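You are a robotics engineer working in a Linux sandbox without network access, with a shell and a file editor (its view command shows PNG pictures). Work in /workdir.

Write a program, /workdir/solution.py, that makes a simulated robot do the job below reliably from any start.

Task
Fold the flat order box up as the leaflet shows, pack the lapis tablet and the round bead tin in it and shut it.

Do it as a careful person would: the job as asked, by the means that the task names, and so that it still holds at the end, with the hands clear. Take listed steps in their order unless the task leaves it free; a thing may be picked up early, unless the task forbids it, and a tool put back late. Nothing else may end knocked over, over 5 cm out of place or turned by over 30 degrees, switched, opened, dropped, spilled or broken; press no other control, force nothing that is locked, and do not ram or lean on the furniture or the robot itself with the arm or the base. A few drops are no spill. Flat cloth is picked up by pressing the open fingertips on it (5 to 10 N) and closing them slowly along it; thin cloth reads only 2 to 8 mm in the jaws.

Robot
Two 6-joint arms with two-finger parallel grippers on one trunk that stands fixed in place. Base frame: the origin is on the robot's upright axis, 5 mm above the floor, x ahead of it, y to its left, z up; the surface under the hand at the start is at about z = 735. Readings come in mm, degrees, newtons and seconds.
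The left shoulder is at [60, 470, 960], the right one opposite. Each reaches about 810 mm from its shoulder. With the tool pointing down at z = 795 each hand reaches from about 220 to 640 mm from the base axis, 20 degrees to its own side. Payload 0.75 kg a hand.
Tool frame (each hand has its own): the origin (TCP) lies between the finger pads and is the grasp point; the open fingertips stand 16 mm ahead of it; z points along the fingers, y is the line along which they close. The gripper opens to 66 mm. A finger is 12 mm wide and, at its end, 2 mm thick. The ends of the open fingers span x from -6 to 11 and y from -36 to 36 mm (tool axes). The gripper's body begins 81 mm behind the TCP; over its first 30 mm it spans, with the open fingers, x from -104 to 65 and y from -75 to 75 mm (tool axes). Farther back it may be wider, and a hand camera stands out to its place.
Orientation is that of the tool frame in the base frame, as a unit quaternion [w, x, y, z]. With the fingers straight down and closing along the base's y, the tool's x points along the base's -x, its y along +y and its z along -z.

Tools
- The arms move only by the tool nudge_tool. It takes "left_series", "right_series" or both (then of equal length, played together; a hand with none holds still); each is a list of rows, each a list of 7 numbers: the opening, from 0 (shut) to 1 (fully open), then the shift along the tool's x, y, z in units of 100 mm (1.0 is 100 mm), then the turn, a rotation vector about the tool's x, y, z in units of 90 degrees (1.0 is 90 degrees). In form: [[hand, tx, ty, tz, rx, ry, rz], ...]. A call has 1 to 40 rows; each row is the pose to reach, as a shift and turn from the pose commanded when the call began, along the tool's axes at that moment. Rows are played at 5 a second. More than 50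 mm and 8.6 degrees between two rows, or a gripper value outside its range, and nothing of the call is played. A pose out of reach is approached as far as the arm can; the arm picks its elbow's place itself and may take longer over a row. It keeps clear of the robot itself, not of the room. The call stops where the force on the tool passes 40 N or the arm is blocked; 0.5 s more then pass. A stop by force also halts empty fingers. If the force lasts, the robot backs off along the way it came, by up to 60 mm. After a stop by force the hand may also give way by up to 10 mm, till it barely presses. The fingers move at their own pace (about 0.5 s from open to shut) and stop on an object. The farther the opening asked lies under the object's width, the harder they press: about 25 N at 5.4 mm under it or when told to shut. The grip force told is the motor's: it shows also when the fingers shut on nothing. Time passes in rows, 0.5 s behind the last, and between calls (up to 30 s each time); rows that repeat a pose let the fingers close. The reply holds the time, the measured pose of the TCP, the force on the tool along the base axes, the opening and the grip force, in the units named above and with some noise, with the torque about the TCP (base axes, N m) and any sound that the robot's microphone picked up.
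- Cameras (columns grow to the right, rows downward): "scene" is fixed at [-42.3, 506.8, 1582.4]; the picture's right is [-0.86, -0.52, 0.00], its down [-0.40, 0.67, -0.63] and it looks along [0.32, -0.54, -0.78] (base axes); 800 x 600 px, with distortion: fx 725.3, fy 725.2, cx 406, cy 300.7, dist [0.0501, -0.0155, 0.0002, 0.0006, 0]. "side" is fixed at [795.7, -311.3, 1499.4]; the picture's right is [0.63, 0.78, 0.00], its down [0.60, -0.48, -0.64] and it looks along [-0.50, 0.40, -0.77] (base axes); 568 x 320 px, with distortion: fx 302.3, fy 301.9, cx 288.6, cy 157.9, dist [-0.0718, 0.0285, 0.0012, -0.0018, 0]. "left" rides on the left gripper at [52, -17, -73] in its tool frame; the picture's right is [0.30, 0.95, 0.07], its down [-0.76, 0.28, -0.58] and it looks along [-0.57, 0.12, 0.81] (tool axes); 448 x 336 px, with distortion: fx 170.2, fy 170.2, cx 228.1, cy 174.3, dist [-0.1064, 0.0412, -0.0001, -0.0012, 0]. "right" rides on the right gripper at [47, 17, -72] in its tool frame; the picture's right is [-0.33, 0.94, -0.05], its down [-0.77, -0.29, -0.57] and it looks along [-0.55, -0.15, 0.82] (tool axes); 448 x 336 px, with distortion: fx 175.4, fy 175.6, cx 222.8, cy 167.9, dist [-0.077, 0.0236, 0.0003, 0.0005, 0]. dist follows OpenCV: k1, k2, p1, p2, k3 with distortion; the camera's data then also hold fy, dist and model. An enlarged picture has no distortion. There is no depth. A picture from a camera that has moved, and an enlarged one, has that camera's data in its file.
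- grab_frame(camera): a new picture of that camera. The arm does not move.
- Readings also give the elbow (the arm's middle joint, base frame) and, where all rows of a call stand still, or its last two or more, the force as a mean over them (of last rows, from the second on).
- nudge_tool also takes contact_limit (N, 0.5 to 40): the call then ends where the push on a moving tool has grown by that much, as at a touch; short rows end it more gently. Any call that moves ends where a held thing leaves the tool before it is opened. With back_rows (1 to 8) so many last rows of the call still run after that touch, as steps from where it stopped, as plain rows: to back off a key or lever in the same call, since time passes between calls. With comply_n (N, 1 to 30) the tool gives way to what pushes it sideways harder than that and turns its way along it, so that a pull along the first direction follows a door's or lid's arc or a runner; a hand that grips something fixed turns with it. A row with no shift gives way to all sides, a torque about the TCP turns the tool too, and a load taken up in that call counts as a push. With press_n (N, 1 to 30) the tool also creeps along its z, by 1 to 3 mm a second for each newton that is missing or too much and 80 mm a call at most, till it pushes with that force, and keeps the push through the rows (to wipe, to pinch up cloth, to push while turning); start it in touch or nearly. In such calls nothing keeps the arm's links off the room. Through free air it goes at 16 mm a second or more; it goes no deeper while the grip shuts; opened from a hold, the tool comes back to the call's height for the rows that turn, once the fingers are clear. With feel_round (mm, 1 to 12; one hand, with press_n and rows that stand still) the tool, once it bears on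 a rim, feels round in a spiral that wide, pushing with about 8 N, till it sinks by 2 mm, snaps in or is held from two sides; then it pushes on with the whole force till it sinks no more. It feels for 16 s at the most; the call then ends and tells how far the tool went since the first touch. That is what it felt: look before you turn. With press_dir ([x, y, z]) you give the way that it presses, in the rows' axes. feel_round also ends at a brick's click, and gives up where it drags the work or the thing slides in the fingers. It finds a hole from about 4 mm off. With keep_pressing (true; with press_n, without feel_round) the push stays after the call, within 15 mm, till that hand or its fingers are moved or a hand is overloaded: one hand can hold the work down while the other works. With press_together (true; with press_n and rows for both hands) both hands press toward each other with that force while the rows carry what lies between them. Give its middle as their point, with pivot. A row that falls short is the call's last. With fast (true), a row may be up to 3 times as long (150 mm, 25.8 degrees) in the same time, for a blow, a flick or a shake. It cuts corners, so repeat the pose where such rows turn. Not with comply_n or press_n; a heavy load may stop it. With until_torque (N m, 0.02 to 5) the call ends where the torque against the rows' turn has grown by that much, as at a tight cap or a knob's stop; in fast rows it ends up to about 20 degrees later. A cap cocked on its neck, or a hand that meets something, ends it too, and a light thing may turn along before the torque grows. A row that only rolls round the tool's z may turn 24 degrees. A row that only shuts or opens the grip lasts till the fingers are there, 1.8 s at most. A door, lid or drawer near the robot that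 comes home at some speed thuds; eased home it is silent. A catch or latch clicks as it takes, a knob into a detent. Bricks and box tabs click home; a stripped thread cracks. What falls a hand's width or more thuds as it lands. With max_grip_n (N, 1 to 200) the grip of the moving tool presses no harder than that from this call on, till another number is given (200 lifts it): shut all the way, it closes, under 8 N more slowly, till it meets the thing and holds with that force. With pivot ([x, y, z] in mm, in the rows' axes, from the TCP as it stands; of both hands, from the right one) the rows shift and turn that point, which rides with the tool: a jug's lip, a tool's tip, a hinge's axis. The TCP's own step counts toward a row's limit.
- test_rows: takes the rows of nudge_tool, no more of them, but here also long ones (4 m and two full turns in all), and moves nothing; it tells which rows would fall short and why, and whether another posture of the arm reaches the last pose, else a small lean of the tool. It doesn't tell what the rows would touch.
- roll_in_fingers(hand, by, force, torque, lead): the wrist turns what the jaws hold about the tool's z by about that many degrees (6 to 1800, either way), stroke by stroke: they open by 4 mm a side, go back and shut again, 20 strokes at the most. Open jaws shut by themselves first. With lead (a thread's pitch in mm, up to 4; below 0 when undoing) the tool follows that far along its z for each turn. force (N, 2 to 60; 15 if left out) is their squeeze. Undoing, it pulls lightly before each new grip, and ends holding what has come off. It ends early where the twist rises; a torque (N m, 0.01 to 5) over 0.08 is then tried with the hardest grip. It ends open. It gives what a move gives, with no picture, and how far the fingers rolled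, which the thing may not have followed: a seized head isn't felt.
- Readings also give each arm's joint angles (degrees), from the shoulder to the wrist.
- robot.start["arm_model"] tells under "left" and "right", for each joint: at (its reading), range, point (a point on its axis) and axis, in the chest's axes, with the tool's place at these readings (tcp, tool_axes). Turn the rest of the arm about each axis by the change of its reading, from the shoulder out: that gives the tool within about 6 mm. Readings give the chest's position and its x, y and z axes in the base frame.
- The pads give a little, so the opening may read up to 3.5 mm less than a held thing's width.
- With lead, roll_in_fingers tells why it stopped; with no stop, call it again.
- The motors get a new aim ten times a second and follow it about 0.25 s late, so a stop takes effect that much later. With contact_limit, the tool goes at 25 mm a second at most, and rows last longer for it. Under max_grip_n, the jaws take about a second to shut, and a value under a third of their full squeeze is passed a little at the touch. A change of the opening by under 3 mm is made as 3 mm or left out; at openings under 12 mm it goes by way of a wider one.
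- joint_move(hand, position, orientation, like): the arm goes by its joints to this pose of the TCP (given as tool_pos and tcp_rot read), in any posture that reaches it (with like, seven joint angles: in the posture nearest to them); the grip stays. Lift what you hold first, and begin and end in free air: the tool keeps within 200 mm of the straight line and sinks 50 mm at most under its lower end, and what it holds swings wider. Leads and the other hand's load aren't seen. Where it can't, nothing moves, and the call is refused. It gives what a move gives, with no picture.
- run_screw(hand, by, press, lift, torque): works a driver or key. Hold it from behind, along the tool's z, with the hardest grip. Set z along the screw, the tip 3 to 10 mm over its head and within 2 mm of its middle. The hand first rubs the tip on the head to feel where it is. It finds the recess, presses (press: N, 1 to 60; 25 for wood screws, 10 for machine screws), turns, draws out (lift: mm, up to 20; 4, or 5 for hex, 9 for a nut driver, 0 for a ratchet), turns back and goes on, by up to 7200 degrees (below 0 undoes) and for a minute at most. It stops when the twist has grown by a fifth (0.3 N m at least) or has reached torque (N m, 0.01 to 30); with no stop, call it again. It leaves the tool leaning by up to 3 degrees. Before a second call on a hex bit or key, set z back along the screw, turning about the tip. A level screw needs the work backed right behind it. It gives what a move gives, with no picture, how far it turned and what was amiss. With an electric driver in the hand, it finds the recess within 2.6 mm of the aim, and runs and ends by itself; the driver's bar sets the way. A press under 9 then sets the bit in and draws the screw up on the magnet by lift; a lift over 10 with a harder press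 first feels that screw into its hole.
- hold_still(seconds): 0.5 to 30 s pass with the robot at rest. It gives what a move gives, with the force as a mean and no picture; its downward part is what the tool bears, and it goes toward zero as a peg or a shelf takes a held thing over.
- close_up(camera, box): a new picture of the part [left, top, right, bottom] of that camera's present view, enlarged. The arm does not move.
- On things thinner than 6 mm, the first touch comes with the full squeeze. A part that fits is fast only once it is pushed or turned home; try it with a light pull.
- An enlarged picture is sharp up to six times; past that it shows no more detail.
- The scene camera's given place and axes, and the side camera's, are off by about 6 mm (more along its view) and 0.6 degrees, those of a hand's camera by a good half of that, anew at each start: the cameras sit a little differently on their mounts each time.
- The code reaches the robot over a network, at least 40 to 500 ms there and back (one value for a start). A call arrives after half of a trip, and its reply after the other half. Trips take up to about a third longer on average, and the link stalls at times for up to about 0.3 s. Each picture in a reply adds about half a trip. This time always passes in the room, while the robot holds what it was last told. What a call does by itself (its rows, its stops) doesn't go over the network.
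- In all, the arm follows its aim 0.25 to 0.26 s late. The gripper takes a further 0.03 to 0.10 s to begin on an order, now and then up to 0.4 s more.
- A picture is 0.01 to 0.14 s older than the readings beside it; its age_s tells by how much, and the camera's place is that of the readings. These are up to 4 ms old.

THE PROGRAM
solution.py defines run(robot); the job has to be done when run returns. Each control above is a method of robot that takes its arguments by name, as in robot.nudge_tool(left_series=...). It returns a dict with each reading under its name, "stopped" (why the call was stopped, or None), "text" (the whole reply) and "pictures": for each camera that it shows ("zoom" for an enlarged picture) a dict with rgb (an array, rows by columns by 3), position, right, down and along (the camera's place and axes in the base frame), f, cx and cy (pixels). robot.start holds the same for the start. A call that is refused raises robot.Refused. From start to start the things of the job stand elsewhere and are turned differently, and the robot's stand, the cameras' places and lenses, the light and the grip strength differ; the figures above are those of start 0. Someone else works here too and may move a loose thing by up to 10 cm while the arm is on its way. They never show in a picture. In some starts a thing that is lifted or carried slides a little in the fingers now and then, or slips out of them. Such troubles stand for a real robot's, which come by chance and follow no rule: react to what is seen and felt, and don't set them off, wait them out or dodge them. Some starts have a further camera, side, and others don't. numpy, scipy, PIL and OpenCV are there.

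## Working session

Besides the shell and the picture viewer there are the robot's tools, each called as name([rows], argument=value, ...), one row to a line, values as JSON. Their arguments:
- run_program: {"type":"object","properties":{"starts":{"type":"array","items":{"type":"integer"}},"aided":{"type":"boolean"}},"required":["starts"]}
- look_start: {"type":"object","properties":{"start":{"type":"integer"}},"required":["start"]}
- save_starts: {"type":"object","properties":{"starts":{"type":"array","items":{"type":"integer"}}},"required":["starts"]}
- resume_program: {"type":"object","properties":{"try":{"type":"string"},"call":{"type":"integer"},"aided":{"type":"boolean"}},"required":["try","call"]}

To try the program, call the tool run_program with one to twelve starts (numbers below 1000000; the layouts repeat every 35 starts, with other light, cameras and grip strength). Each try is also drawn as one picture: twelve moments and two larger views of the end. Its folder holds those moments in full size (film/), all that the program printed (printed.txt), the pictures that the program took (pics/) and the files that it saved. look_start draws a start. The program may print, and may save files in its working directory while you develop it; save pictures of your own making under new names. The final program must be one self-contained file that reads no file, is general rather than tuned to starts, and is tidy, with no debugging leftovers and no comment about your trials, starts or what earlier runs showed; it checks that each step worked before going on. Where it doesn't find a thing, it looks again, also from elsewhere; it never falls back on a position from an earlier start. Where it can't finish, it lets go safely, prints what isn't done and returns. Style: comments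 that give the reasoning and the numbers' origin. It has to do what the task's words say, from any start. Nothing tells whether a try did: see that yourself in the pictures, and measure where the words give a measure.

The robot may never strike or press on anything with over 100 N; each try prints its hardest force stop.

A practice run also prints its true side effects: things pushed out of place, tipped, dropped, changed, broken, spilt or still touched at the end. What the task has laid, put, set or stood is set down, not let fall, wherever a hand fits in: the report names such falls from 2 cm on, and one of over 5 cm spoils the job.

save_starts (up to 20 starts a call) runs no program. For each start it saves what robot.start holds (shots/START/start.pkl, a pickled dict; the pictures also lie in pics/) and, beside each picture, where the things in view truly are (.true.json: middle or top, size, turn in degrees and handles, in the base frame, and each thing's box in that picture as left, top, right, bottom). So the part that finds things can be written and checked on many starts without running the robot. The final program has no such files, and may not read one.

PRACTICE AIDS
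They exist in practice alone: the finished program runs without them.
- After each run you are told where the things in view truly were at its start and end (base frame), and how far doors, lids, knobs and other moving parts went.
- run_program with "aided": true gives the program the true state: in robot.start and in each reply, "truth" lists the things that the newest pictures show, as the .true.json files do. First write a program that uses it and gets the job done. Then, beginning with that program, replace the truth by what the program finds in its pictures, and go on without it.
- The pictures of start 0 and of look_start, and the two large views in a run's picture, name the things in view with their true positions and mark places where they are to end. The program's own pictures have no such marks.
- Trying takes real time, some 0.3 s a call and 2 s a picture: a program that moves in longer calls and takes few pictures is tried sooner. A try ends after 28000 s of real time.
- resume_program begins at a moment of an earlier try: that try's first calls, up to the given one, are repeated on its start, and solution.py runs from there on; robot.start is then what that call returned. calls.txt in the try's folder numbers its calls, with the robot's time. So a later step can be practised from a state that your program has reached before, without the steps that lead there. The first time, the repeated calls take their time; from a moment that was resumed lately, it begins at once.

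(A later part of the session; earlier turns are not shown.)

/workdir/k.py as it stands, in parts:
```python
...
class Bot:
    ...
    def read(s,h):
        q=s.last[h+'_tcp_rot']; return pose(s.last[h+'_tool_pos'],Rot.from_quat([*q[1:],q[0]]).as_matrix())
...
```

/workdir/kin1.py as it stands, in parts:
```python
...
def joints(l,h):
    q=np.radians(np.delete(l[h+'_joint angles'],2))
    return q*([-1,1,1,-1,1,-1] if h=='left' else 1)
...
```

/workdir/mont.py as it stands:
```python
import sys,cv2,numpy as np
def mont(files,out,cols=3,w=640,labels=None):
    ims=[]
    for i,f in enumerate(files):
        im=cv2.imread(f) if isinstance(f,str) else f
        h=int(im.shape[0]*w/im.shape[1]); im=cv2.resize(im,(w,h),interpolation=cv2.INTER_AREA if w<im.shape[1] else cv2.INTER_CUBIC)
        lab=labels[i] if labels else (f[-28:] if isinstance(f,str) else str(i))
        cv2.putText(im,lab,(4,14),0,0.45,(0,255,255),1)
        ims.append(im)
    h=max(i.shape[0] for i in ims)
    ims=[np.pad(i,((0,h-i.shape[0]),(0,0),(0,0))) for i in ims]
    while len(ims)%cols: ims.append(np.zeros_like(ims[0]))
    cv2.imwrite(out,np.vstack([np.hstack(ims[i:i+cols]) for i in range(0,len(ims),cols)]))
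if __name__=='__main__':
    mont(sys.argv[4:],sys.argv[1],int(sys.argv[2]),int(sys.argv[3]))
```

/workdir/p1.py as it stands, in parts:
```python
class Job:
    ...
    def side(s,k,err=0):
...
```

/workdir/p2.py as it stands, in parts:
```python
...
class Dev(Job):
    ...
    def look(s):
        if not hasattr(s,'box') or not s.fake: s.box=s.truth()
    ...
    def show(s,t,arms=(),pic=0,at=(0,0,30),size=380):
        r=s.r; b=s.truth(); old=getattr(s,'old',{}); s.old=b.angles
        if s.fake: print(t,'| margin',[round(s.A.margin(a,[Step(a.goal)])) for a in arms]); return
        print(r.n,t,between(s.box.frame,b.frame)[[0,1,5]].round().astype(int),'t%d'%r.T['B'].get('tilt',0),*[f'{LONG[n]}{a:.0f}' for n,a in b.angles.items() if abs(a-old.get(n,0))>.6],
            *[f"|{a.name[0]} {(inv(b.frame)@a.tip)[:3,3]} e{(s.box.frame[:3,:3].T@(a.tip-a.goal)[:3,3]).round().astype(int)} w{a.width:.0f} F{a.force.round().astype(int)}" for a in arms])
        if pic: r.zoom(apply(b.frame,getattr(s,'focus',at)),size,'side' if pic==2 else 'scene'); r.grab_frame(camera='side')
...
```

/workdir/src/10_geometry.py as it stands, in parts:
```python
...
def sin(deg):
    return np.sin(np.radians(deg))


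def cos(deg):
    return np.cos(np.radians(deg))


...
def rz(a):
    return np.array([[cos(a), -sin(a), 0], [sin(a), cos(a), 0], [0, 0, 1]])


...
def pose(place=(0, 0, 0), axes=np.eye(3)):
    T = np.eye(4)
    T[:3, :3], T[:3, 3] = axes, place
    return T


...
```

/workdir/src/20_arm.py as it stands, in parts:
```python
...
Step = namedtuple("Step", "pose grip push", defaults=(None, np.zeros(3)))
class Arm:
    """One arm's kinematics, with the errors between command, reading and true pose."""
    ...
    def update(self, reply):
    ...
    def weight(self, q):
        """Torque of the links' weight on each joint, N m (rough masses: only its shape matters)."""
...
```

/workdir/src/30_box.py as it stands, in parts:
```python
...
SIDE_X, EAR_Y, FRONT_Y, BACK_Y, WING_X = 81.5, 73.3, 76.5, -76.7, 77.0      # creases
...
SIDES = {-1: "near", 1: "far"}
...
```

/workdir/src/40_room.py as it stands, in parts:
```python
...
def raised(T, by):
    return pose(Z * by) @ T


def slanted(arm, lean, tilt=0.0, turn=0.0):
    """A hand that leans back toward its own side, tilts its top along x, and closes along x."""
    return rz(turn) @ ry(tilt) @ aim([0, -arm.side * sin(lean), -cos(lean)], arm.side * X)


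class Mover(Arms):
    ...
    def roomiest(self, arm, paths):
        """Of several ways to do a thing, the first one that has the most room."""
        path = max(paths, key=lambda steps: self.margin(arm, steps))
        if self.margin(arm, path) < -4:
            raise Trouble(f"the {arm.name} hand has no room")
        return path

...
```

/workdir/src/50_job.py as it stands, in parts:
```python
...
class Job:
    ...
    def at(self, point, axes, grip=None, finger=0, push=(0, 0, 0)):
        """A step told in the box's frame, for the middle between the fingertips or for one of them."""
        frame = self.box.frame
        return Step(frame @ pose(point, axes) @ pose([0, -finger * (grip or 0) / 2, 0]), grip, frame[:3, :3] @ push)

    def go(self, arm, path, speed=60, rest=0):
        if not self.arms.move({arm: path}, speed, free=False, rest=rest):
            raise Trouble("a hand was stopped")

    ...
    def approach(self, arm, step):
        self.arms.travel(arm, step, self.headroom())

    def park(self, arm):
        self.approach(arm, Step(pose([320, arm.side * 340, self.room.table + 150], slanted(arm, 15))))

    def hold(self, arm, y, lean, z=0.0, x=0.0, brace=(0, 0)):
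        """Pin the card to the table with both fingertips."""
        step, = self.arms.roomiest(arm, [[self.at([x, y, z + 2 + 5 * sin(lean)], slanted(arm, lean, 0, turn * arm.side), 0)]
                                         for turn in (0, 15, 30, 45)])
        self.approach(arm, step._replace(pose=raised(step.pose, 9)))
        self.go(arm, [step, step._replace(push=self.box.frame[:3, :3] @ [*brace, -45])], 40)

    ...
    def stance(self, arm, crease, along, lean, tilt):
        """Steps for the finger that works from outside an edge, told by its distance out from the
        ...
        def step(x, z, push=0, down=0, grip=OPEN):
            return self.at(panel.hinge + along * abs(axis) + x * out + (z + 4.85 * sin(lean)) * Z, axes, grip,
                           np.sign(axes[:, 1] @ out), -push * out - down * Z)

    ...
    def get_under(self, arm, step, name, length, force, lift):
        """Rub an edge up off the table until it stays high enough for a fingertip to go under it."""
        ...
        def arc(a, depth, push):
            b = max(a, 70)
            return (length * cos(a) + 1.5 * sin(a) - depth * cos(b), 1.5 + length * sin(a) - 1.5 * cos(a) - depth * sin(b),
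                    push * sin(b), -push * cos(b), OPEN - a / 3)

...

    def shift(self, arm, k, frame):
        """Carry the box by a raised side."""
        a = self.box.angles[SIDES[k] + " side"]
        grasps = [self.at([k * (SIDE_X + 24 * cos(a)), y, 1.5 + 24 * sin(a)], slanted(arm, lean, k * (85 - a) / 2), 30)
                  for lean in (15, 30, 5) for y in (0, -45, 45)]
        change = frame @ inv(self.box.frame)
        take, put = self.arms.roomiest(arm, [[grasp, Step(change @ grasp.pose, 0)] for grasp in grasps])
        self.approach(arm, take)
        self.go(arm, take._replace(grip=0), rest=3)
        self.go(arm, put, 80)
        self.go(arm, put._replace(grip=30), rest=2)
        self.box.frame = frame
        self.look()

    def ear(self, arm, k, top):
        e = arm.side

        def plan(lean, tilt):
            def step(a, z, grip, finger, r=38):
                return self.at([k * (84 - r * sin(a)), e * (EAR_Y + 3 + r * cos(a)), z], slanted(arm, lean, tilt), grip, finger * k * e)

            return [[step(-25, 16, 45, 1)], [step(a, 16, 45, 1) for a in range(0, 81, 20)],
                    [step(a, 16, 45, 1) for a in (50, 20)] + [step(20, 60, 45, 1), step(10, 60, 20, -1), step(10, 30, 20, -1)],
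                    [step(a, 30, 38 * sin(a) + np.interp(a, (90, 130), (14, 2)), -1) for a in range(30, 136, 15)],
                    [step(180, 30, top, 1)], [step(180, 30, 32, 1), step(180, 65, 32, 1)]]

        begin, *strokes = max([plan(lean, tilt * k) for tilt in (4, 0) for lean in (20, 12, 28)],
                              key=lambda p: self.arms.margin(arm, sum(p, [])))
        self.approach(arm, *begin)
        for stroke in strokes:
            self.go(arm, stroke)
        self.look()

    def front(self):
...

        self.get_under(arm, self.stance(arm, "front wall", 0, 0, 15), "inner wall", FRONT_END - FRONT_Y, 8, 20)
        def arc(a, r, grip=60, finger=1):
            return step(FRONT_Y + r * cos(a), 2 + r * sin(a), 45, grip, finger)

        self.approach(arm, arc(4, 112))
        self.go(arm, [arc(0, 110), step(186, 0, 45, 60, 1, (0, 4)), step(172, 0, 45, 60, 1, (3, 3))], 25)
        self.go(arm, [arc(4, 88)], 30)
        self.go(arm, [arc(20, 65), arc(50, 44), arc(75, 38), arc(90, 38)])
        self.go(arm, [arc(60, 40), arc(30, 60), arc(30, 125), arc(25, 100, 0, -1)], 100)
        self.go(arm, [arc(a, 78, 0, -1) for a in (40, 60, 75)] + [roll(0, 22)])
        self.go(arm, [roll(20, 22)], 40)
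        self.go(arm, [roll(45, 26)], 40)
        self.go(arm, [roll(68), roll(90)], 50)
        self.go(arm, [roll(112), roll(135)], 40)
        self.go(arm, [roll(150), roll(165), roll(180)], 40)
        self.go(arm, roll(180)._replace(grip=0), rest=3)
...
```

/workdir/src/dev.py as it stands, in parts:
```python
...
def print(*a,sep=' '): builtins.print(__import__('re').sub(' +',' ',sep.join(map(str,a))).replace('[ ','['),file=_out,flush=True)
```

```bash
cd /workdir && cat src/dev.py p2.py d.py d_all.py mk.sh chk.sh last.sh fake.py an.py; cat cal7.py; ls runs | tail -20
```

```text
import pickle
np.set_printoptions(precision=1,suppress=True,linewidth=220)
SHORT={'right side':'Rs','left side':'Ls','right front ear':'Rf','left front ear':'Lf','right back ear':'Rb','left back ear':'Lb','front wall':'F','wall top':'T','inner wall':'I','back wall':'Bk','lid':'Lid','right lid wing':'Rw','left lid wing':'Lw','lid flap':'Fl'}
class Spy:
    """dev wrapper: logs all calls"""
    def __init__(s,robot):
        s.r=robot; s.start=robot.start; s.Refused=robot.Refused; s.log=[]; s.n=0; s.T={n:{'now':0} for n in SHORT.values()}; s.seen=set(); s.eat('start',{},robot.start)
    def eat(s,name,k,r):
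        d={a:b for a,b in r.items() if a!='pictures'}; d['pics']={c:{a:b for a,b in p.items() if a!='rgb'} for c,p in r.get('pictures',{}).items()}
        d['call']=name; d['n']=s.n; s.log.append(d); s.t=r.get('time_s',getattr(s,'t',0))
        if r.get('truth'):
            s.seen=set()
            for t in r['truth']:
                n=t['name'].replace('flat order box','').strip() or 'B'; n=SHORT.get(n,n); s.T[n]=t; s.seen.add(n)
        odd=[l for l in r.get('text','').split('\n') if l and not l.startswith(('stops so','time_s','left_','right_','chest','left joints','right joints'))]
        if odd and name not in('grab_frame','close_up'): print('  #',s.n,name,r.get('stopped'),'|'.join(odd)[:300])
    def __getattr__(s,name):
        def f(**k):
            r=getattr(s.r,name)(**k); s.n+=1; s.eat(name,k,r); return r
        return f
    def save(s): pickle.dump(s.log,open('log.pkl','wb'))
    def state(s):
        if 'B' not in s.T: return ''
        b=s.T['B']; return f"B{[int(v) for v in b['centre']]} {wrap(b['yaw']-180):.0f} t{b.get('tilt',0):.0f} "+' '.join(f"{n}{s.T[n]['now']:.0f}" for n in SHORT.values() if n in s.seen and abs(s.T[n]['now'])>.6)
    def zoom(s,p,size=400,cam='scene'):
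        c=s.cams[cam]; q=np.asarray(p)-c['position']; z=q@c['along']; u=c['f']*q@c['right']/z+c['cx']; v=c['f']*q@c['down']/z+c['cy']; w=size/2*c['f']/z; H,W=c['shape']
        return s.close_up(camera=cam,box=[int(max(0,u-w)),int(max(0,v-w*.75)),int(min(W,u+w)),int(min(H,v+w*.75))])
    def frame(s,z):
        P=[];Q=[]
        for n,k,p in(('B','centre',(0,0)),('Rs','pivot',(-81.5,0)),('Ls','pivot',(81.5,0)),('F','pivot',(0,76.5)),('Bk','pivot',(0,-76.7)),('T','pivot',(0,124.6)),('Lid','pivot',(0,-124.7)),('Fl','pivot',(0,-267.9))):
            if n not in s.seen: continue
            if n=='T': p=(0,76.5+48.1*cos(s.T['F']['now']))
            if n=='Lid': p=(0,-76.7-48*cos(s.T['Bk']['now']))
            if n=='Fl': p=(0,-76.7-48*cos(s.T['Bk']['now'])-143.2*cos(s.T['Bk']['now']+s.T['Lid']['now']))
            P.append(complex(*p)); Q.append(complex(*s.T[n][k][:2]))
        P=np.array(P);Q=np.array(Q); w=((Q-Q.mean())*np.conj(P-P.mean())).sum(); w/=abs(w); c=Q.mean()-w*P.mean()
        return pose([c.real,c.imag,z],rz(np.degrees(np.angle(w))))
def cams_of(start): return {n:{**{k:v for k,v in c.items() if k!='rgb'},'shape':c['rgb'].shape[:2]} for n,c in start['pictures'].items()}

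import builtins
_out=open('out.txt','w')
def print(*a,sep=' '): builtins.print(__import__('re').sub(' +',' ',sep.join(map(str,a))).replace('[ ','['),file=_out,flush=True)
import sys,traceback
LONG={n.replace('right','near').replace('left','far').replace('lid wing','wing').replace('lid flap','flap'):k for n,k in SHORT.items()}
class Dev(Job):
    def __init__(s,robot):
        s.r=r=Spy(robot); Job.__init__(s,r); s.A=A=s.arms; s.L,s.R=L,R=A.both; s.fake=type(robot).__name__=='Fake'; s.film=(); r.joints=[]
        r.cams=cams_of(r.grab_frame(camera='scene')); r.cams.update(cams_of(r.grab_frame(camera='side')))
        global CAL,B0,T0
        if r.start['time_s']==0 and not s.fake:
            CAL,B0,T0=s.calibrate(); open('cal.py','w').write(f"CAL={[[x.tolist() for x in c] for c in CAL]}\nB0=np.array({B0.tolist()})\nT0=np.array({T0.tolist()})\n"); print('calibrated at',r.n)
        for a,c in zip(A.both,CAL): a.offset,a.flex,a.mount=map(np.array,c)
        s.room.table=B0[2,3]; L.goal,R.goal=L.tip,R.tip; s.look()
        move=A.move
        def spy(paths,*a,**k):
            ok=move(paths,*a,**k); f=sys._getframe(1)
            r.joints+=[(a.name,a.q,a.sent,a.force,a.push,a.in_step,a.way,k.get('free',True),a.lag(a.q,a.way)) for a in paths]
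            if k.get('free',True): return ok
            while f.f_code.co_name in('go','both'): f=f.f_back
            s.show(f.f_code.co_name,paths,f.f_code.co_name in s.film); return ok
        A.move=spy
    def truth(s): return Box(B0@inv(T0)@s.r.frame(0),{'floor':0,**{n:s.r.T[k]['now'] for n,k in LONG.items()}})
    def look(s):
        if not hasattr(s,'box') or not s.fake: s.box=s.truth()
    def item(s,n):
        t=s.r.T[n]; return Item(B0@inv(T0)@pose([*t['centre'][:2],0],rz(t['yaw'])),t['size'])
    def show(s,t,arms=(),pic=0,at=(0,0,30),size=380):
        r=s.r; b=s.truth(); old=getattr(s,'old',{}); s.old=b.angles
        if s.fake: print(t,'| margin',[round(s.A.margin(a,[Step(a.goal)])) for a in arms]); return
        print(r.n,t,between(s.box.frame,b.frame)[[0,1,5]].round().astype(int),'t%d'%r.T['B'].get('tilt',0),*[f'{LONG[n]}{a:.0f}' for n,a in b.angles.items() if abs(a-old.get(n,0))>.6],
            *[f"|{a.name[0]} {(inv(b.frame)@a.tip)[:3,3]} e{(s.box.frame[:3,:3].T@(a.tip-a.goal)[:3,3]).round().astype(int)} w{a.width:.0f} F{a.force.round().astype(int)}" for a in arms])
        if pic: r.zoom(apply(b.frame,getattr(s,'focus',at)),size,'side' if pic==2 else 'scene'); r.grab_frame(camera='side')
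    def calibrate(s):
        r,A=s.r,s.A; L,R=A.both; C=Calibration(A.both,r.start); cands=[]
        for n,p in r.start['pictures'].items():
            for sc,b in find_box(View(p),738):
                if sc>.25:
                    v=View(p); k,_=fit_camera(v,lambda reach:box_outline(v,b,reach)); cands.append((k,b))
        C.lies.append(max(cands,key=lambda c:c[0])[1].frame)
        def axes(arm,lean,tilt,yaw): return rz(yaw*arm.side)@ry(tilt)@aim([0,-arm.side*sin(lean),-cos(lean)],arm.side*X)
        def sight(arm,T,coarse):
            try: A.swing(arm,T)
            except r.Refused as e: print('refused',e,arm.solve(T)); return
            pic=r.grab_frame(camera=arm.name)['pictures'][arm.name]
            if coarse==1:
                v=View(pic,arm); v.pose=C.mounts[arm is R]; k,cov=fit_camera(v,lambda reach:finger_outline(v,reach),(14,8,4,2),(3,.35))
                if k>25: C.add(v,None,cov)
            v=View(pic,arm); b=Box(C.lies[-1]); k,cov=fit_camera(v,lambda reach:box_outline(v,b,reach),(24,16,8,4,2))
            if k>80: C.add(v,b.frame,cov); C.solve() if coarse else 0
        for arm in A.both: A.move({arm:Step(pose([0,0,max(0,1000-arm.tip[2,3])])@arm.tip,66)})
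        for p,a in(((380,330,980),(10,0,0)),((330,200,1000),(0,15,60)),((330,350,900),(30,-15,20))):
            for arm in A.both: sight(arm,pose(np.array(p)*[1,arm.side,1],axes(arm,*a)),1)
        B=C.lies[-1]
        for arm in A.both:
            e=arm.side
            for p,a in(((-80,110,60),(10,0,0)),((90,110,60),(25,0,0)),((0,30,80),(40,0,0)),((-60,100,100),(25,30,0)),((60,100,90),(20,-35,0))):
                T=B@pose(np.array(p)*[1,e,1],axes(arm,*a))
                if arm.slack(arm.solve(T))>3: sight(arm,T,0)
            A.swing(arm,pose([330,e*350,900],axes(arm,20,0,0)))
        B=C.solve(); r.grab_frame(camera='side'); print('cal',abs(C.misses).max(1))
        return [(a.offset,a.flex,a.mount) for a in A.both],B,r.frame(0)
def run(robot):
    j=Dev(robot)
    try: steps(j,j.L,j.R)
    except Exception: print(*[l for l in traceback.format_exc().split('\n') if '^^' not in l][-8:],sep='\n')
    finally: j.r.save(); pickle.dump(j.r.joints,open('joints.pkl','wb'))
def steps(j,L,R):
    z=j.room.table
    if j.fake: j.box.frame=pose([420,12,z],rz(1)); j.hold(R,-40,37)
    j.film=('front',); j.focus=(0,70,30); j.front(); j.park(L); j.show('',pic=1)
def steps(j,L,R):
    z=j.room.table
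    if j.fake: j.box.frame=pose([415,-86,z],rz(-18)); j.park(R); j.hold(L,10,38,x=-10)
    j.fold('far side',-25,133,45); j.park(L); j.shift(R,1,pose([415,10,z]))
    j.park(R); j.hold(L,0,38,x=20,brace=(-9,0)); j.fold('near side',-40,133,45); j.go(L,Step(L.goal,push=-40*Z))
    j.ear(R,-1,10); j.ear(R,1,10); j.park(R); j.park(L); j.hold(R,-88,25)
    j.ear(L,-1,20); j.ear(L,1,20); j.park(L); j.show('front ears',pic=1); j.film=('front',); j.focus=(0,70,30); j.front()
cat src/[1-9]*.py src/dev.py src/devhand.py cal7.py p2.py d.py > solution.py
bash mk.sh; python3 fake.py ${1:-16} | uniq | head; uniq -c out.txt | cut -c1-150 | grep -v 'margin \[[12][0-9]' | tr -s ' '
#!/bin/bash
# last.sh [cols w count] : print last run and montage of zooms
d=$(ls -d runs/* | tail -1); echo $d; cat $d/out.txt | tail -${N:-0}; f=$(ls $d/pics/*${P:-zoom}.png 2>/dev/null | tail -${3:-12})
if [ -n "$f" ]; then python3 mont.py tmp/m.jpg ${1:-3} ${2:-600} $f; else python3 -c "import cv2,numpy;cv2.imwrite('tmp/m.jpg',numpy.zeros((8,8)))"; fi
# dry run: a robot that just follows its commands
import sys,pickle,numpy as np,runpy
from scipy.spatial.transform import Rotation as Rot
from scipy.spatial import cKDTree
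class Fake:
    class Refused(Exception): pass
    def __init__(s,n):
        import json,glob
        s.start=pickle.load(open(f'shots/{n}/start.pkl','rb')); s.start['truth']=[t for f in glob.glob(f'shots/{n}/pics/*true.json') for t in json.load(open(f))['things']]
        s.r=dict(s.start,text=''); s.G=None
    def setp(s,h,T):
        s.r[h+'_tool_pos']=T[:3,3]; s.r[h+'_tcp_rot']=np.roll(Rot.from_matrix(T[:3,:3]).as_quat(),1)
        a=s.arms[h]; q=a.solve(T@s.G['TIP'],a.q)
        if abs(q[4])<7: print('near singular',h,q.round())
        a.q=q; j=np.insert(q,2,0); j[[0,4,6]]*=-a.side; s.r[h+'_joint angles']=j
    def getp(s,h): return s.G['pose'](s.r[h+'_tool_pos'],Rot.from_quat(np.roll(s.r[h+'_tcp_rot'],-1)).as_matrix())
    def joint_move(s,hand,position,orientation,like):
        a=s.arms[hand]; a.q=np.delete(like,2); a.q[[0,3,5]]*=-a.side
        s.setp(hand,s.G['pose'](position,Rot.from_quat(np.roll(orientation,-1)).as_matrix())); return s.r
    def nudge_tool(s,**k):
        T={h:s.getp(h) for h in('left','right')}; m=99
        for i in range(max(len(k.get(h+'_series',[])) for h in T)):
            for h in T:
                if h+'_series' in k: row=k[h+'_series'][i]; s.setp(h,T[h]@s.G['small'](np.array(row[1:])*np.repeat([100,90],3))); s.r[h+'_grip_width']=row[0]*66
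            if i%3==0 or i==len(k.get('left_series',k.get('right_series')))-1:
                P=[s.G['apply'](s.getp(h)@s.G['TIP'],np.vstack(s.G['hand_parts'](s.r[h+'_grip_width'],s.arms[h].side))) for h in T]
                d,ix=cKDTree(P[0]).query(P[1],distance_upper_bound=20)
                if d.min()<m: m=d.min(); wh=[s.G['apply'](np.linalg.inv(s.getp(h)@s.G['TIP']),p).round() for h,p in zip(T,(P[0][ix[d.argmin()]],P[1][d.argmin()]))]
                for h,p in zip(T,P):
                    if ((p[:,0]<174)&(p[:,2]<842)).any(): print('deck',h)
                    if p[:,2].min()<722: print('table',h,p[:,2].min())
        if m<15: print('hands',round(m),wh)
        return s.r
    def __getattr__(s,n): return lambda **k:s.r
if __name__=='__main__':
    G=runpy.run_path('solution.py'); f=Fake(int(sys.argv[1])); f.G=G; G['SAG'][:]=0; G['PLAY'][:]=0; G['PLAY_PER_NM'][:]=0; f.arms={h:G['Arm'](h,f.start) for h in('left','right')}; print=G['print']; G['run'](f)
import pickle,glob,sys
exec(''.join(open(f).read() for f in sorted(glob.glob('src/[12]*.py'))))
np.set_printoptions(precision=2,suppress=True,linewidth=200)
st=pickle.load(open('shots/16/start.pkl','rb')); A={n:Arm(n,st) for n in('left','right')}
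J=pickle.load(open(sys.argv[1]+'/joints.pkl','rb'))
for n,a in A.items():
    D=[j for j in J if j[0]==n and j[5]]
    e=np.array([j[1]-j[2] for j in D]); w=np.array([a.weight(j[1]) for j in D]); t=np.array([a.torque(j[1],j[3]) for j in D])
    for i in range(5):
        M=np.c_[w[:,i],t[:,i],np.ones(len(e))]; c=np.linalg.lstsq(M,e[:,i],rcond=None)[0]; print(n,i,c[:2]/SAG[i],c[2].round(2),(e[:,i]-M@c).std().round(2))
CAL=[[[-0.304903342805288, -0.1471939248400702, 0.5400557150664972, 2.857150876477905, 0.6092137220112448, -0.42402346163691207], [-1.0611583954717421e-18, 0.01400990902277081, -0.02878750117064085, -0.1593967704473092, 0.13928537705208235, 0.14591774578004646], [[0.2717430501759467, -0.7758061191886102, -0.5694563899989011, 50.948702260901655], [0.9612068845390782, 0.18971731834639774, 0.20022153788773742, -21.7122799707257], [-0.04729735506084892, -0.6017742139282467, 0.7972645455902883, -91.81707378150614], [0.0, 0.0, 0.0, 1.0]]], [[0.47949439256210813, 0.29379957023956255, -0.36866393603577435, 0.474771503207016, -1.4625043331409309, -4.726985355054602], [1.3165999664056873e-19, -0.017684660898580607, 0.05845591866428769, -0.4698170943488629, -0.14577138263513922, 0.30764279880368306], [[-0.33864246662275305, -0.7556743376800021, -0.5606046514002069, 44.596917366613134], [0.9406529905808385, -0.28596023298514156, -0.18275310246999624, 12.623557604806368], [-0.02220880705897726, -0.5892224032765334, 0.8076656042979939, -83.46751632563058], [0.0, 0.0, 0.0, 1.0]]]]
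B0=np.array([[0.9466027588581929, 0.32240225948658907, 0.0, 427.2873510342228], [-0.32240225948658907, 0.9466027588581929, 0.0, -44.42813772774772], [0.0, 0.0, 1.0, 748.9114483613155], [0.0, 0.0, 0.0, 1.0]])
T0=np.array([[0.9434222309657818, 0.33159386924300494, 0.0, 426.57779484389465], [-0.33159386924300494, 0.9434222309657818, 0.0, -49.13560818738177], [0.0, 0.0, 1.0, 0.0], [0.0, 0.0, 0.0, 1.0]])
025_start7
026_start7
027_start7
028_start7
029_start7
030_start7
031_start7
032_start7
033_start16
033_start4
033_start42
034_start16
035_start16
036_start16
037_start16
038_start16
039_start16
040_start16
041_start16
042_start16
```

```bash
cd /workdir && N=40 bash last.sh 3 500 6; ls runs/042_start16 runs/042_start16/film; cat runs/041_start16/out.txt | tail -30
```

```text
runs/042_start16
10 get_under [0 0 0] t0 Rs84 Ls86 Rf81 Lf80 Rb87 Lb83 |l [-2. 146. 8.4] e[-2 0 0] w66 F[4 1 -2]
11 get_under [0 0 0] t0 |l [-2.4 128.2 47.8] e[-2 -11 5] w66 F[-1 1 -4]
12 get_under [0 0 0] t0 |l [-2.2 155.9 18.8] e[-2 0 0] w66 F[1 -2 2]
13 get_under [0 0 0] t0 |l [-1. 145.9 8.4] e[-1 0 0] w66 F[2 2 -3]
14 get_under [0 0 0] t0 F10 T13 I12 |l [-0.6 136.7 45.8] e[-1 -3 3] w66 F[-2 9 -3]
15 get_under [0 0 0] t0 F0 T-0 I-0 |l [-3.9 156.9 17. ] e[-4 1 -2] w66 F[2 -1 3]
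16 get_under [0 0 0] t0 |l [-2.6 145.8 8.7] e[-3 0 0] w66 F[2 2 -3]
17 get_under [0 0 0] t0 F12 T12 I12 |l [-0.9 136.3 46.3] e[-1 -4 3] w66 F[-1 8 -3]
18 get_under [0 0 0] t0 F0 T0 I0 |l [-3.2 156.4 17.7] e[-3 0 -1] w66 F[2 -1 2]
19 get_under [0 0 0] t0 |l [-1.7 146. 8.7] e[-1 0 0] w66 F[3 3 -3]
20 get_under [0 0 0] t0 F11 T13 I12 |l [-0.1 136.6 44.9] e[0 -3 2] w66 F[-2 8 -3]
21 get_under [0 0 0] t0 F0 T-0 I0 |l [-3.3 155.2 17.5] e[-3 -1 -1] w66 F[2 -1 2]
22 get_under [0 0 0] t0 |l [-2. 145.7 8.5] e[-2 0 0] w66 F[5 3 -1]
23 get_under [0 0 0] t0 F9 T13 I12 |l [-1.8 137.3 44.5] e[-1 -2 1] w66 F[-3 9 -4]
24 get_under [0 0 0] t0 F0 T-0 I-0 |l [-2.3 154.8 17.6] e[-1 -1 -1] w66 F[0 -1 2]
 File "solution.py", line 1154, in steps
 j.film=('front',); j.focus=(0,70,30); j.front(); j.park(L); j.show('',pic=1)
 File "solution.py", line 965, in front
 self.get_under(arm, self.stance(arm, "front wall", 0, 0, 15), "inner wall", FRONT_END - FRONT_Y, 8, 20)
 File "solution.py", line 889, in get_under
 raise Trouble(f"the {name} does not come off the table")
<run_path>.Trouble: the inner wall does not come off the table

runs/042_start16:
calls.txt
film
film.png
joints.pkl
log.pkl
out.txt
pics
printed.txt
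solution.py

runs/042_start16/film:
00_357s.png
01_357s.png
02_358s.png
03_358s.png
04_358s.png
05_358s.png
06_378s.png
07_378s.png
08_378s.png
09_378s.png
10_396s.png
11_396s.png
10 get_under [0 0 0] t0 Rs84 Ls86 Rf81 Lf80 Rb87 Lb83 |l [-0.8 145.9 8.8] e[-1 0 0] w66 F[2 5 -3]
11 get_under [0 0 0] t0 F3 T13 I13 |l [-0. 140. 35.] e[0 -3 2] w66 F[-3 13 -1]
12 get_under [0 0 0] t0 F1 T-1 I-0 |l [-1.9 155.6 18.2] e[-2 0 0] w66 F[2 -1 3]
13 get_under [0 0 0] t0 |l [-0.3 145.5 8.8] e[0 0 0] w66 F[4 4 -2]
14 get_under [0 0 0] t0 F3 T14 I13 |l [-0.2 139.6 36.5] e[0 -3 4] w66 F[-4 13 -1]
15 get_under [0 -1 0] t0 F0 T0 I0 |l [-3.3 157. 16.7] e[-3 1 -2] w66 F[2 -1 2]
16 get_under [0 0 0] t0 |l [-2.3 145.9 8.5] e[-2 0 0] w66 F[5 4 -1]
17 get_under [0 0 0] t0 F3 T13 I13 |l [-1.4 140.1 35.6] e[-1 -3 3] w66 F[-3 13 -1]
18 get_under [0 0 0] t0 F1 T-1 I-0 |l [-2.8 156.6 17.3] e[-2 1 -1] w66 F[2 -1 3]
19 get_under [0 0 0] t0 |l [-1.1 145.6 8.7] e[-1 0 0] w66 F[4 4 -3]
20 get_under [0 0 0] t0 F3 T13 I13 |l [-0.7 140.1 35.3] e[0 -3 2] w66 F[-4 13 -1]
21 get_under [0 0 0] t0 F0 T0 I0 |l [-2.6 155.7 17.4] e[-2 0 -1] w66 F[1 -2 3]
22 get_under [0 0 0] t0 |l [-1.2 145.7 8.6] e[-1 0 0] w66 F[6 2 -1]
23 get_under [0 0 0] t0 F3 T12 I12 |l [-0.4 140.4 34.4] e[0 -2 1] w66 F[-4 13 -2]
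24 get_under [0 0 0] t0 F0 T0 I0 |l [-1. 155.2 17.9] e[-1 -1 -1] w66 F[0 -1 2]
 File "solution.py", line 1154, in steps
 j.film=('front',); j.focus=(0,70,30); j.front(); j.park(L); j.show('',pic=1)
 File "solution.py", line 965, in front
 self.get_under(arm, self.stance(arm, "front wall", 0, 0, 15), "inner wall", FRONT_END - FRONT_Y, 13, 14)
 File "solution.py", line 889, in get_under
 raise Trouble(f"the {name} does not come off the table")
<run_path>.Trouble: the inner wall does not come off the table
[ WARN:0@0.009] global loadsave.cpp:1063 imwrite_ Unsupported depth image for selected encoder is fallbacked to CV_8U.
```

View /workdir/start0/pics/000_scene.png

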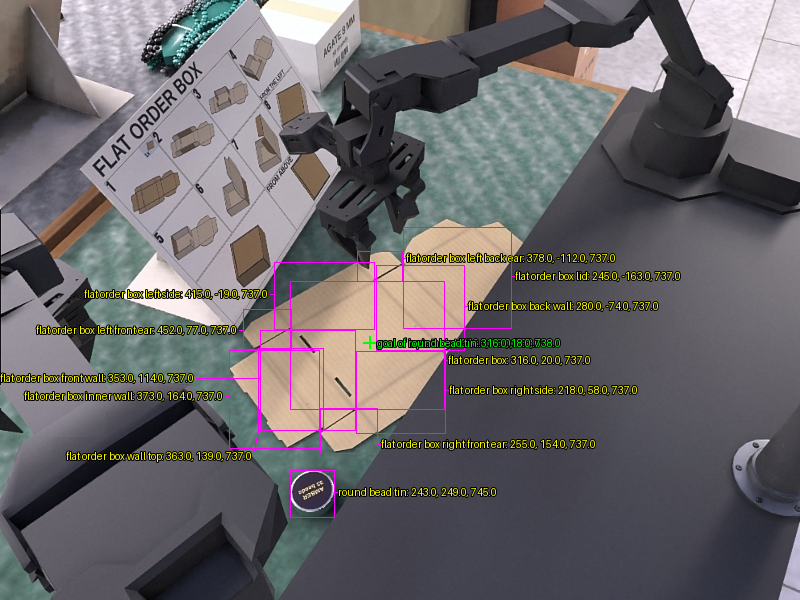

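```bash
cd /workdir
python3 - <<'E'
s=open('src/50_job.py').read()
a=s.index('    def shift(self'); b=s.index('    def ear(self')
s=s[:a]+'''    def side_grasps(self, arm, sides, places):
        """Ways to pinch a raised side."""
        angles = {k: self.box.angles[SIDES[k] + " side"] for k in sides}
        return [self.at([k * (SIDE_X + 24 * cos(a)), y, 1.5 + 24 * sin(a)], slanted(arm, lean, k * (85 - a) / 2), 30)
                for y in places for lean in (15, 30, 5) for k, a in angles.items()]

    def shift(self, arm, sides, frame):
        """Carry the box by a raised side."""
        change = frame @ inv(self.box.frame)
        take, put = self.arms.roomiest(arm, [[grasp, Step(change @ grasp.pose, 0)]
                                             for grasp in self.side_grasps(arm, sides, (0, -35, 35))])
        self.approach(arm, take)
        self.go(arm, take._replace(grip=0), rest=3)
        self.go(arm, put, 80)
        self.go(arm, put._replace(grip=30), rest=2)
        self.box.frame = frame
        self.look()

    def slip_under(self, arm, outside, under, y, height):
        """Put a fingertip under a flat panel while the other hand raises the box by a side."""
        other = self.arms.other(arm)
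        self.approach(arm, outside)
        take, = self.arms.roomiest(other, [[grasp] for grasp in self.side_grasps(other, SIDES, [y])])
        self.approach(other, take)
        self.go(other, take._replace(grip=0), rest=3)
        self.go(other, raised(take.pose, height))
        self.go(arm, under, 40)
        self.go(other, [take.pose, take], rest=2)

'''+s[b:]
a=s.index('        self.get_under(arm, self.stance(arm, "front wall"'); b=s.index('        self.go(arm, [arc(20, 65)')
s=s[:a]+'''        def arc(a, r, grip=60, finger=1):
            return step(FRONT_Y + r * cos(a), 2 + r * sin(a), 45, grip, finger)

        self.slip_under(arm, arc(1, 114), arc(0, 86), 0, 22)
        self.look()
        self.hold(self.right, -40, 37)
        self.look()
'''+s[b:]
open('src/50_job.py','w').write(s)
E
cat > d.py <<'E'
def steps(j,L,R):
    z=j.room.table
    if j.fake: j.box.frame=pose([420,12,z],rz(1)); j.box.angles.update({'near side':85,'far side':85}); j.hold(R,-40,37)
    j.film=('front',); j.focus=(0,70,30); j.front(); j.park(L); j.show('',pic=1)
E
bash chk.sh
```

```text
 1 hands 6 [array([14., -77., -88.]), array([-114., 28., -112.])]
 1 | margin []
```

resume_program(try="040_start16", call=246, aided=true)

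```text
start 16: the program ran to its end; ended at 417 s after 53 calls; force stops 0; side effects: order box is still touched; order box front is still touched; order box inner is still touched; picture: runs/043_start16/film.png
truly, at the start (base frame, mm): flat order box middle [427.0, -49.0, 750.0], turned 161.0 degrees; lapis tablet middle [497.0, 169.0, 757.0], turned -121.0 degrees; flat order box inside top [426.0, -51.0, 752.0], turned 161.0 degrees; round bead tin middle [468.0, 249.0, 758.0], turned -21.0 degrees; flat order box right front ear middle [361.0, 82.0, 750.0], turned to -0.0 degrees (shut 90.0, open 0.0); flat order box inner wall middle [478.0, 97.0, 750.0], turned to -0.0 degrees (shut 90.0, open 0.0); flat order box wall top middle [469.0, 72.0, 750.0], turned to -0.0 degrees (shut 90.0, open 0.0); flat order box front wall middle [460.0, 46.0, 750.0], turned to -0.0 degrees (shut 90.0, open 0.0); flat order box right back ear middle [294.0, -109.0, 750.0], turned to 0.0 degrees (shut 90.0, open 0.0); flat order box right side middle [327.0, -14.0, 750.0], turned to -0.0 degrees (shut 90.0, open 0.0); flat order box back wall middle [393.0, -144.0, 750.0], turned to -0.0 degrees (shut 90.0, open 0.0); flat order box right lid wing middle [270.0, -206.0, 750.0], turned to 0.0 degrees (shut 90.0, open 0.0); flat order box lid middle [361.0, -234.0, 750.0], turned to -0.0 degrees (shut 90.0, open 0.0); flat order box left front ear middle [560.0, 12.0, 750.0], turned to -0.0 degrees (shut 90.0, open 0.0); flat order box left back ear middle [493.0, -179.0, 750.0], turned to 0.0 degrees (shut 90.0, open 0.0); flat order box left side middle [526.0, -84.0, 750.0], turned to -0.0 degrees (shut 90.0, open 0.0)
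truly, at the end (base frame, mm): flat order box middle [410.0, 7.0, 750.0], turned -179.0 degrees; lapis tablet middle [542.0, 313.0, 757.0], turned -1.0 degrees; flat order box inside top [410.0, 5.0, 752.0], turned -179.0 degrees; round bead tin middle [389.0, 346.0, 758.0], turned 0.0 degrees; flat order box inner wall middle [409.0, 76.0, 778.0], turned to 120.2 degrees (shut 90.0, open 0.0); flat order box front wall middle [409.0, 83.0, 774.0], turned to 90.5 degrees (shut 90.0, open 0.0); flat order box wall top middle [409.0, 80.0, 800.0], turned to 56.6 degrees (shut 90.0, open 0.0); flat order box left front ear middle [462.0, 81.0, 775.0], turned to 90.0 degrees (shut 90.0, open 0.0); flat order box right front ear middle [356.0, 79.0, 775.0], turned to 90.0 degrees (shut 90.0, open 0.0); flat order box back wall middle [412.0, -94.0, 750.0], turned to 0.0 degrees (shut 90.0, open 0.0); flat order box left back ear middle [467.0, -69.0, 775.0], turned to 82.9 degrees (shut 90.0, open 0.0); flat order box right back ear middle [356.0, -69.0, 775.0], turned to 87.3 degrees (shut 90.0, open 0.0); flat order box left side middle [493.0, 8.0, 774.0], turned to 87.8 degrees (shut 90.0, open 0.0); flat order box right side middle [328.0, 5.0, 774.0], turned to 87.7 degrees (shut 90.0, open 0.0); flat order box lid middle [413.0, -190.0, 750.0], turned to -0.0 degrees (shut 90.0, open 0.0); flat order box left lid wing middle [509.0, -191.0, 750.0], turned to 0.0 degrees (shut 90.0, open 0.0)
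truly, parts that move: flat order box right front ear turns from 90 (shut) to 0 (open) degrees: -0 at the start, -0 to 110.2 on the way, 90 at the end; flat order box inner wall turns from 90 (shut) to 0 (open) degrees: -0 at the start, -0 to 120.4 on the way, 120.2 at the end; flat order box wall top turns from 90 (shut) to 0 (open) degrees: -0 at the start, -0 to 56.6 on the way, 56.6 at the end; flat order box front wall turns from 90 (shut) to 0 (open) degrees: -0 at the start, -0 to 93.7 on the way, 90.5 at the end; flat order box right back ear turns from 90 (shut) to 0 (open) degrees: 0 at the start, 0 to 87.4 on the way, 87.3 at the end; flat order box right side turns from 90 (shut) to 0 (open) degrees: -0 at the start, -0 to 89.2 on the way, 87.7 at the end; flat order box back wall turns from 90 (shut) to 0 (open) degrees: -0 at the start, -0.2 to 1.4 on the way, 0 at the end; flat order box right lid wing turns from 90 (shut) to 0 (open) degrees: 0 at the start, 0 to 0.1 on the way, 0.1 at the end
```

```bash
cd /workdir && N=40 bash last.sh 4 450 12
```

```text
runs/043_start16
18 slip_under [-4 -6 0] t0 Rs89 Ls85 Rf81 Lf80 Rb87 Lb83 |r [-82.3 2.6 22.6] e[-2 -3 -3] w2 F[-5 -8 1]
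19 slip_under [-3 -2 -1] t9 Rs80 |r [-81.4 2.2 58.2] e[0 1 11] w2 F[-1 -1 -4]
20 slip_under [-3 -2 0] t9 |l [-4. 134.7 23. ] e[-6 -8 0] w60 F[-4 2 3]
21 slip_under [-6 -7 0] t2 Rs84 F3 T1 I1 Bk1 Lid1 |r [-84.1 1.4 19.9] e[-6 -5 -5] w30 F[2 2 3]
29 hold [-2 -2 0] t0 F6 T3 I2 Bk0 Lid-0 |r [3.5 -36.7 6.2] e[1 2 1] w0 F[6 6 28]
30 front [0 0 0] t0 Rs80 Ls81 Rf104 Lf106 F92 T1 I1 |l [-2.2 55.4 56.6] e[-2 0 -5] w61 F[-8 13 4]
33 front [0 0 0] t0 Rf81 Lf80 F45 |l [-2.3 165.6 44.4] e[-2 -2 0] w0 F[2 -1 2]
36 front [-1 0 0] t0 Rs79 Ls80 Rf98 Lf99 F92 T9 I6 |l [-3.9 70.4 78. ] e[-4 -8 0] w0 F[-5 6 2]
39 front [-1 0 0] t0 Rf109 Lf110 F94 T17 I12 |l [-4.2 64.8 74.4] e[-5 -9 1] w12 F[-4 8 5]
42 front [-1 0 0] t0 Rf110 Lf112 T36 |l [-4.4 60.1 65.5] e[-5 -8 -2] w27 F[-3 5 5]
45 front [-1 -1 0] t0 Rs81 Ls81 Rf106 Lf105 F93 T37 I52 |l [-4.8 59. 45.6] e[-5 0 -1] w45 F[-6 8 16]
48 front [0 -1 0] t0 Rs82 Ls82 Rf103 Lf102 F92 T24 I75 |l [-4.2 58.2 46.3] e[-4 -5 19] w37 F[-14 16 26]
 # 51 nudge_tool stopped in row 7 (left hand): the held thing left the tool; the commanded pose is now the measured one stopped in row 7 (left hand): the held thing left the tool; the commanded pose is now the measured one
51 front [0 -1 0] t0 Rs88 Ls88 Rf90 Lf90 F90 T56 I120 |l [-3. 73.4 21.1] e[0 0 0] w10 F[0 -2 3]
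 File "solution.py", line 1169, in steps
 j.film=('front',); j.focus=(0,70,30); j.front(); j.park(L); j.show('',pic=1)
 File "solution.py", line 994, in front
 self.go(arm, [roll(150), roll(165), roll(180)], 40)
 File "solution.py", line 824, in go
 raise Trouble("a hand was stopped")
<run_path>.Trouble: a hand was stopped
```

View /workdir/tmp/m.jpg

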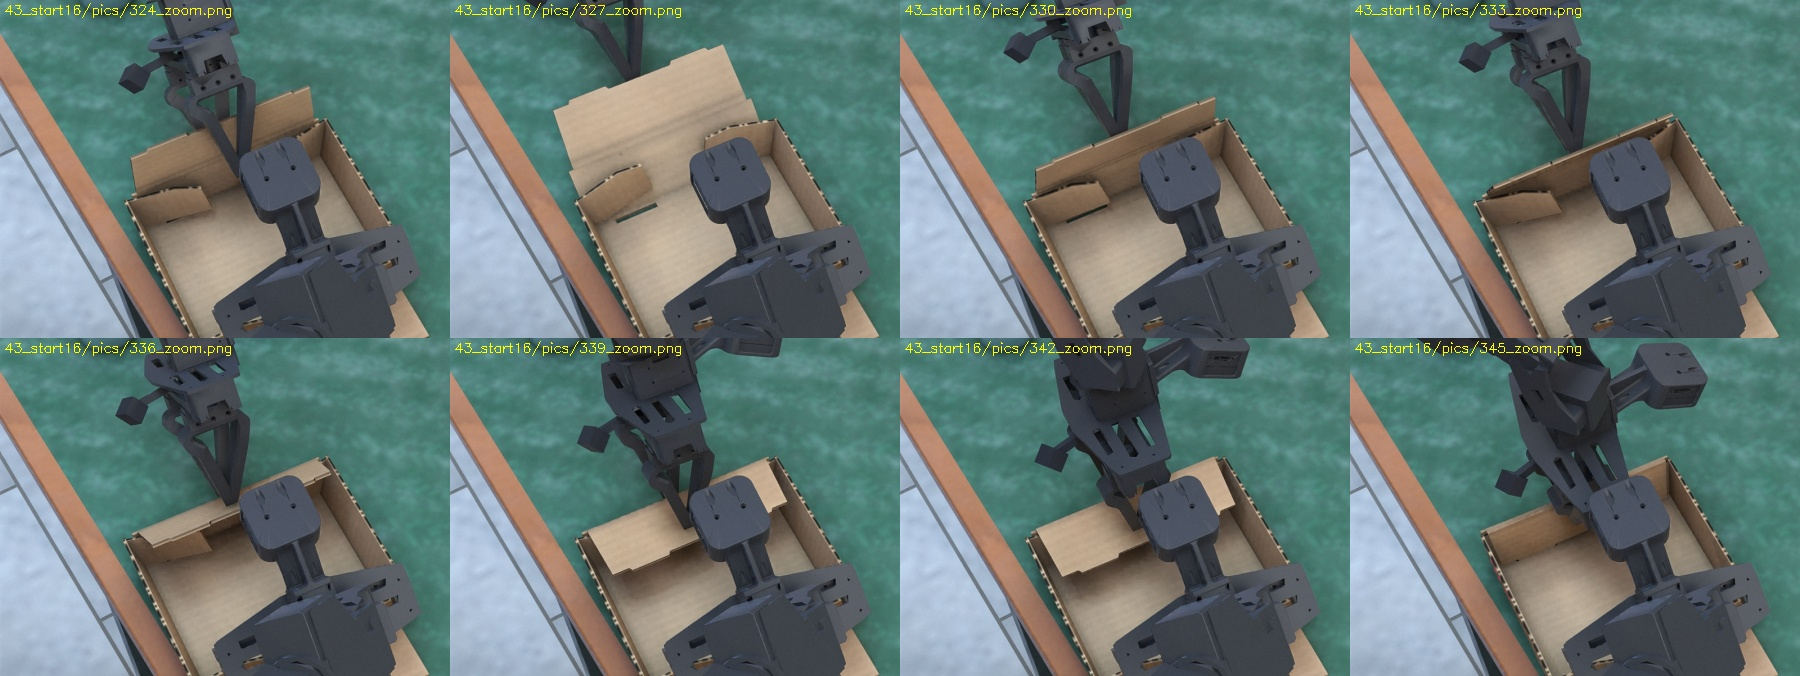

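```bash
cd /workdir
for d in runs/03[4-9]* runs/04*; do python3 -c "
import pickle,sys
try:
  J=pickle.load(open('$d/joints.pkl','rb')); print('$d',len(J),len(J[0]), sum(len(j)>7 and j[7] for j in J))
except Exception as e: pass"; done
cat > an.py <<'E'
import pickle,glob,sys
exec(''.join(open(f).read() for f in sorted(glob.glob('src/[12]*.py'))))
np.set_printoptions(precision=2,suppress=True,linewidth=200)
st=pickle.load(open('shots/16/start.pkl','rb')); A={n:Arm(n,st) for n in('left','right')}
J=sum([pickle.load(open(d+'/joints.pkl','rb')) for d in sys.argv[1:]],[])
for n,a in A.items():
    for j in J:
        if j[0]==n and j[5] and j[7]: print(n[0],j[1].round().astype(int),'lag',j[1]-j[2],'way',j[6].round().astype(int),'w',a.weight(j[1])[1:5])
E
python3 an.py runs/043* | tr -s ' '; tail -3 runs/043*/calls.txt; grep -n "" runs/043*/calls.txt | sed -n 274,279p
```

```text
runs/034_start16 158 6 0
runs/035_start16 110 6 0
runs/036_start16 182 6 0
runs/037_start16 326 6 0
runs/038_start16 134 6 0
runs/039_start16 34 6 0
runs/040_start16 184 6 0
runs/041_start16 21 9 6
runs/042_start16 21 9 6
runs/043_start16 33 9 20
l [-21 20 114 -67 45 25] lag [-1.66 -0.76 0.52 0.74 -0.67 -1.83] way [-1 1 -1 -1 -1 -1] w [ 6.5 3.02 0.3 -0.14]
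l [-21 32 114 -80 42 42] lag [-1.89 -0.75 0.86 -0.39 -0.62 -1.49] way [ 1 1 -1 -1 -1 1] w [ 6.95 2.38 0.23 -0.29]
l [-21 33 114 -79 41 42] lag [-1.98 -0.6 0.81 -0.51 -1.11 -1.44] way [ 1 1 -1 1 1 1] w [ 6.97 2.36 0.23 -0.28]
l [-21 33 114 -79 41 42] lag [-2. -0.69 0.86 -0.53 -1.26 -1.71] way [ 1 1 -1 1 1 1] w [ 6.96 2.36 0.23 -0.28]
l [-20 33 114 -79 42 43] lag [-1.91 -0.72 0.83 -0.38 -1.34 -1.43] way [ 1 1 -1 1 1 1] w [ 6.97 2.36 0.23 -0.28]
l [-20 33 114 -79 42 43] lag [-1.9 -0.69 0.75 -0.31 -1.11 -1.47] way [ 1 1 -1 0 1 1] w [ 6.97 2.36 0.23 -0.29]
r [ 57 39 75 10 55 -35] lag [-0.58 -0.69 2.85 0.4 -1.1 -0.67] way [ 1 1 -1 -1 1 1] w [ 8.76 3.67 -0.14 0.22]
r [ 57 44 77 10 48 -36] lag [-0.48 -0.58 2.15 -0.16 -1.33 -0.25] way [ 1 1 1 1 -1 -1] w [ 8.89 3.44 -0.12 0.21]
r [ 57 44 76 10 49 -36] lag [-0.53 -0.35 2.75 0.27 -1.1 -0.79] way [ 1 1 -1 -1 1 1] w [ 8.93 3.45 -0.12 0.21]
r [ 57 45 76 10 49 -36] lag [-0.58 -0.34 2.72 0.45 -1.26 -1.18] way [ 1 1 -1 -1 1 1] w [ 8.95 3.46 -0.13 0.21]
r [ 57 45 76 10 49 -36] lag [-0.58 -0.35 2.88 0.4 -1.33 -1.14] way [ 1 1 -1 -1 1 1] w [ 8.95 3.46 -0.12 0.21]
r [ 57 45 76 10 49 -36] lag [-0.61 -0.37 3.14 0.45 -1.44 -1.29] way [ 1 1 -1 -1 1 1] w [ 8.95 3.46 -0.13 0.2 ]
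r [ 58 39 74 9 56 -34] lag [-0.46 1.75 3.04 0.7 -1.33 -1.37] way [ 1 -1 -1 -1 1 1] w [ 8.78 3.71 -0.14 0.22]
r [ 41 37 86 44 42 -76] lag [ 0.3 2.67 -0.53 -1.09 0.59 0.81] way [-1 -1 1 1 -1 -1] w [ 8.39 3.47 -0.33 0.08]
r [ 41 45 85 52 37 -85] lag [ 0.33 0.44 0.5 -0.87 0.3 1.13] way [-1 1 -1 1 -1 -1] w [ 8.69 3.2 -0.3 0. ]
r [ 41 44 87 53 37 -86] lag [ 0.29 3.11 -0.7 -0.25 -0.01 0.26] way [-1 -1 1 1 -1 -1] w [ 8.63 3.16 -0.3 -0.01]
r [ 41 44 87 52 38 -85] lag [ 0.28 2.93 -0.37 0.25 -0.43 -0.16] way [-1 -1 1 -1 1 1] w [ 8.58 3.14 -0.3 -0.02]
r [ 41 44 87 52 37 -86] lag [ 0.31 2.88 0.53 -0.61 0.25 0.77] way [-1 -1 0 1 -1 -1] w [ 8.62 3.18 -0.3 -0. ]
r [ 41 44 88 53 37 -87] lag [ 0.3 1.21 -0.05 -0.11 0.02 -0.06] way [-1 0 1 1 -1 -1] w [ 8.57 3.14 -0.3 -0.01]
297 416.0 s nudge_tool
298 416.2 s close_up
299 416.4 s grab_frame
274:274 392.4 s nudge_tool
275:275 394.7 s nudge_tool
276:276 397.4 s nudge_tool
277:277 397.6 s close_up
278:278 397.9 s grab_frame
279:279 400.5 s nudge_tool
```

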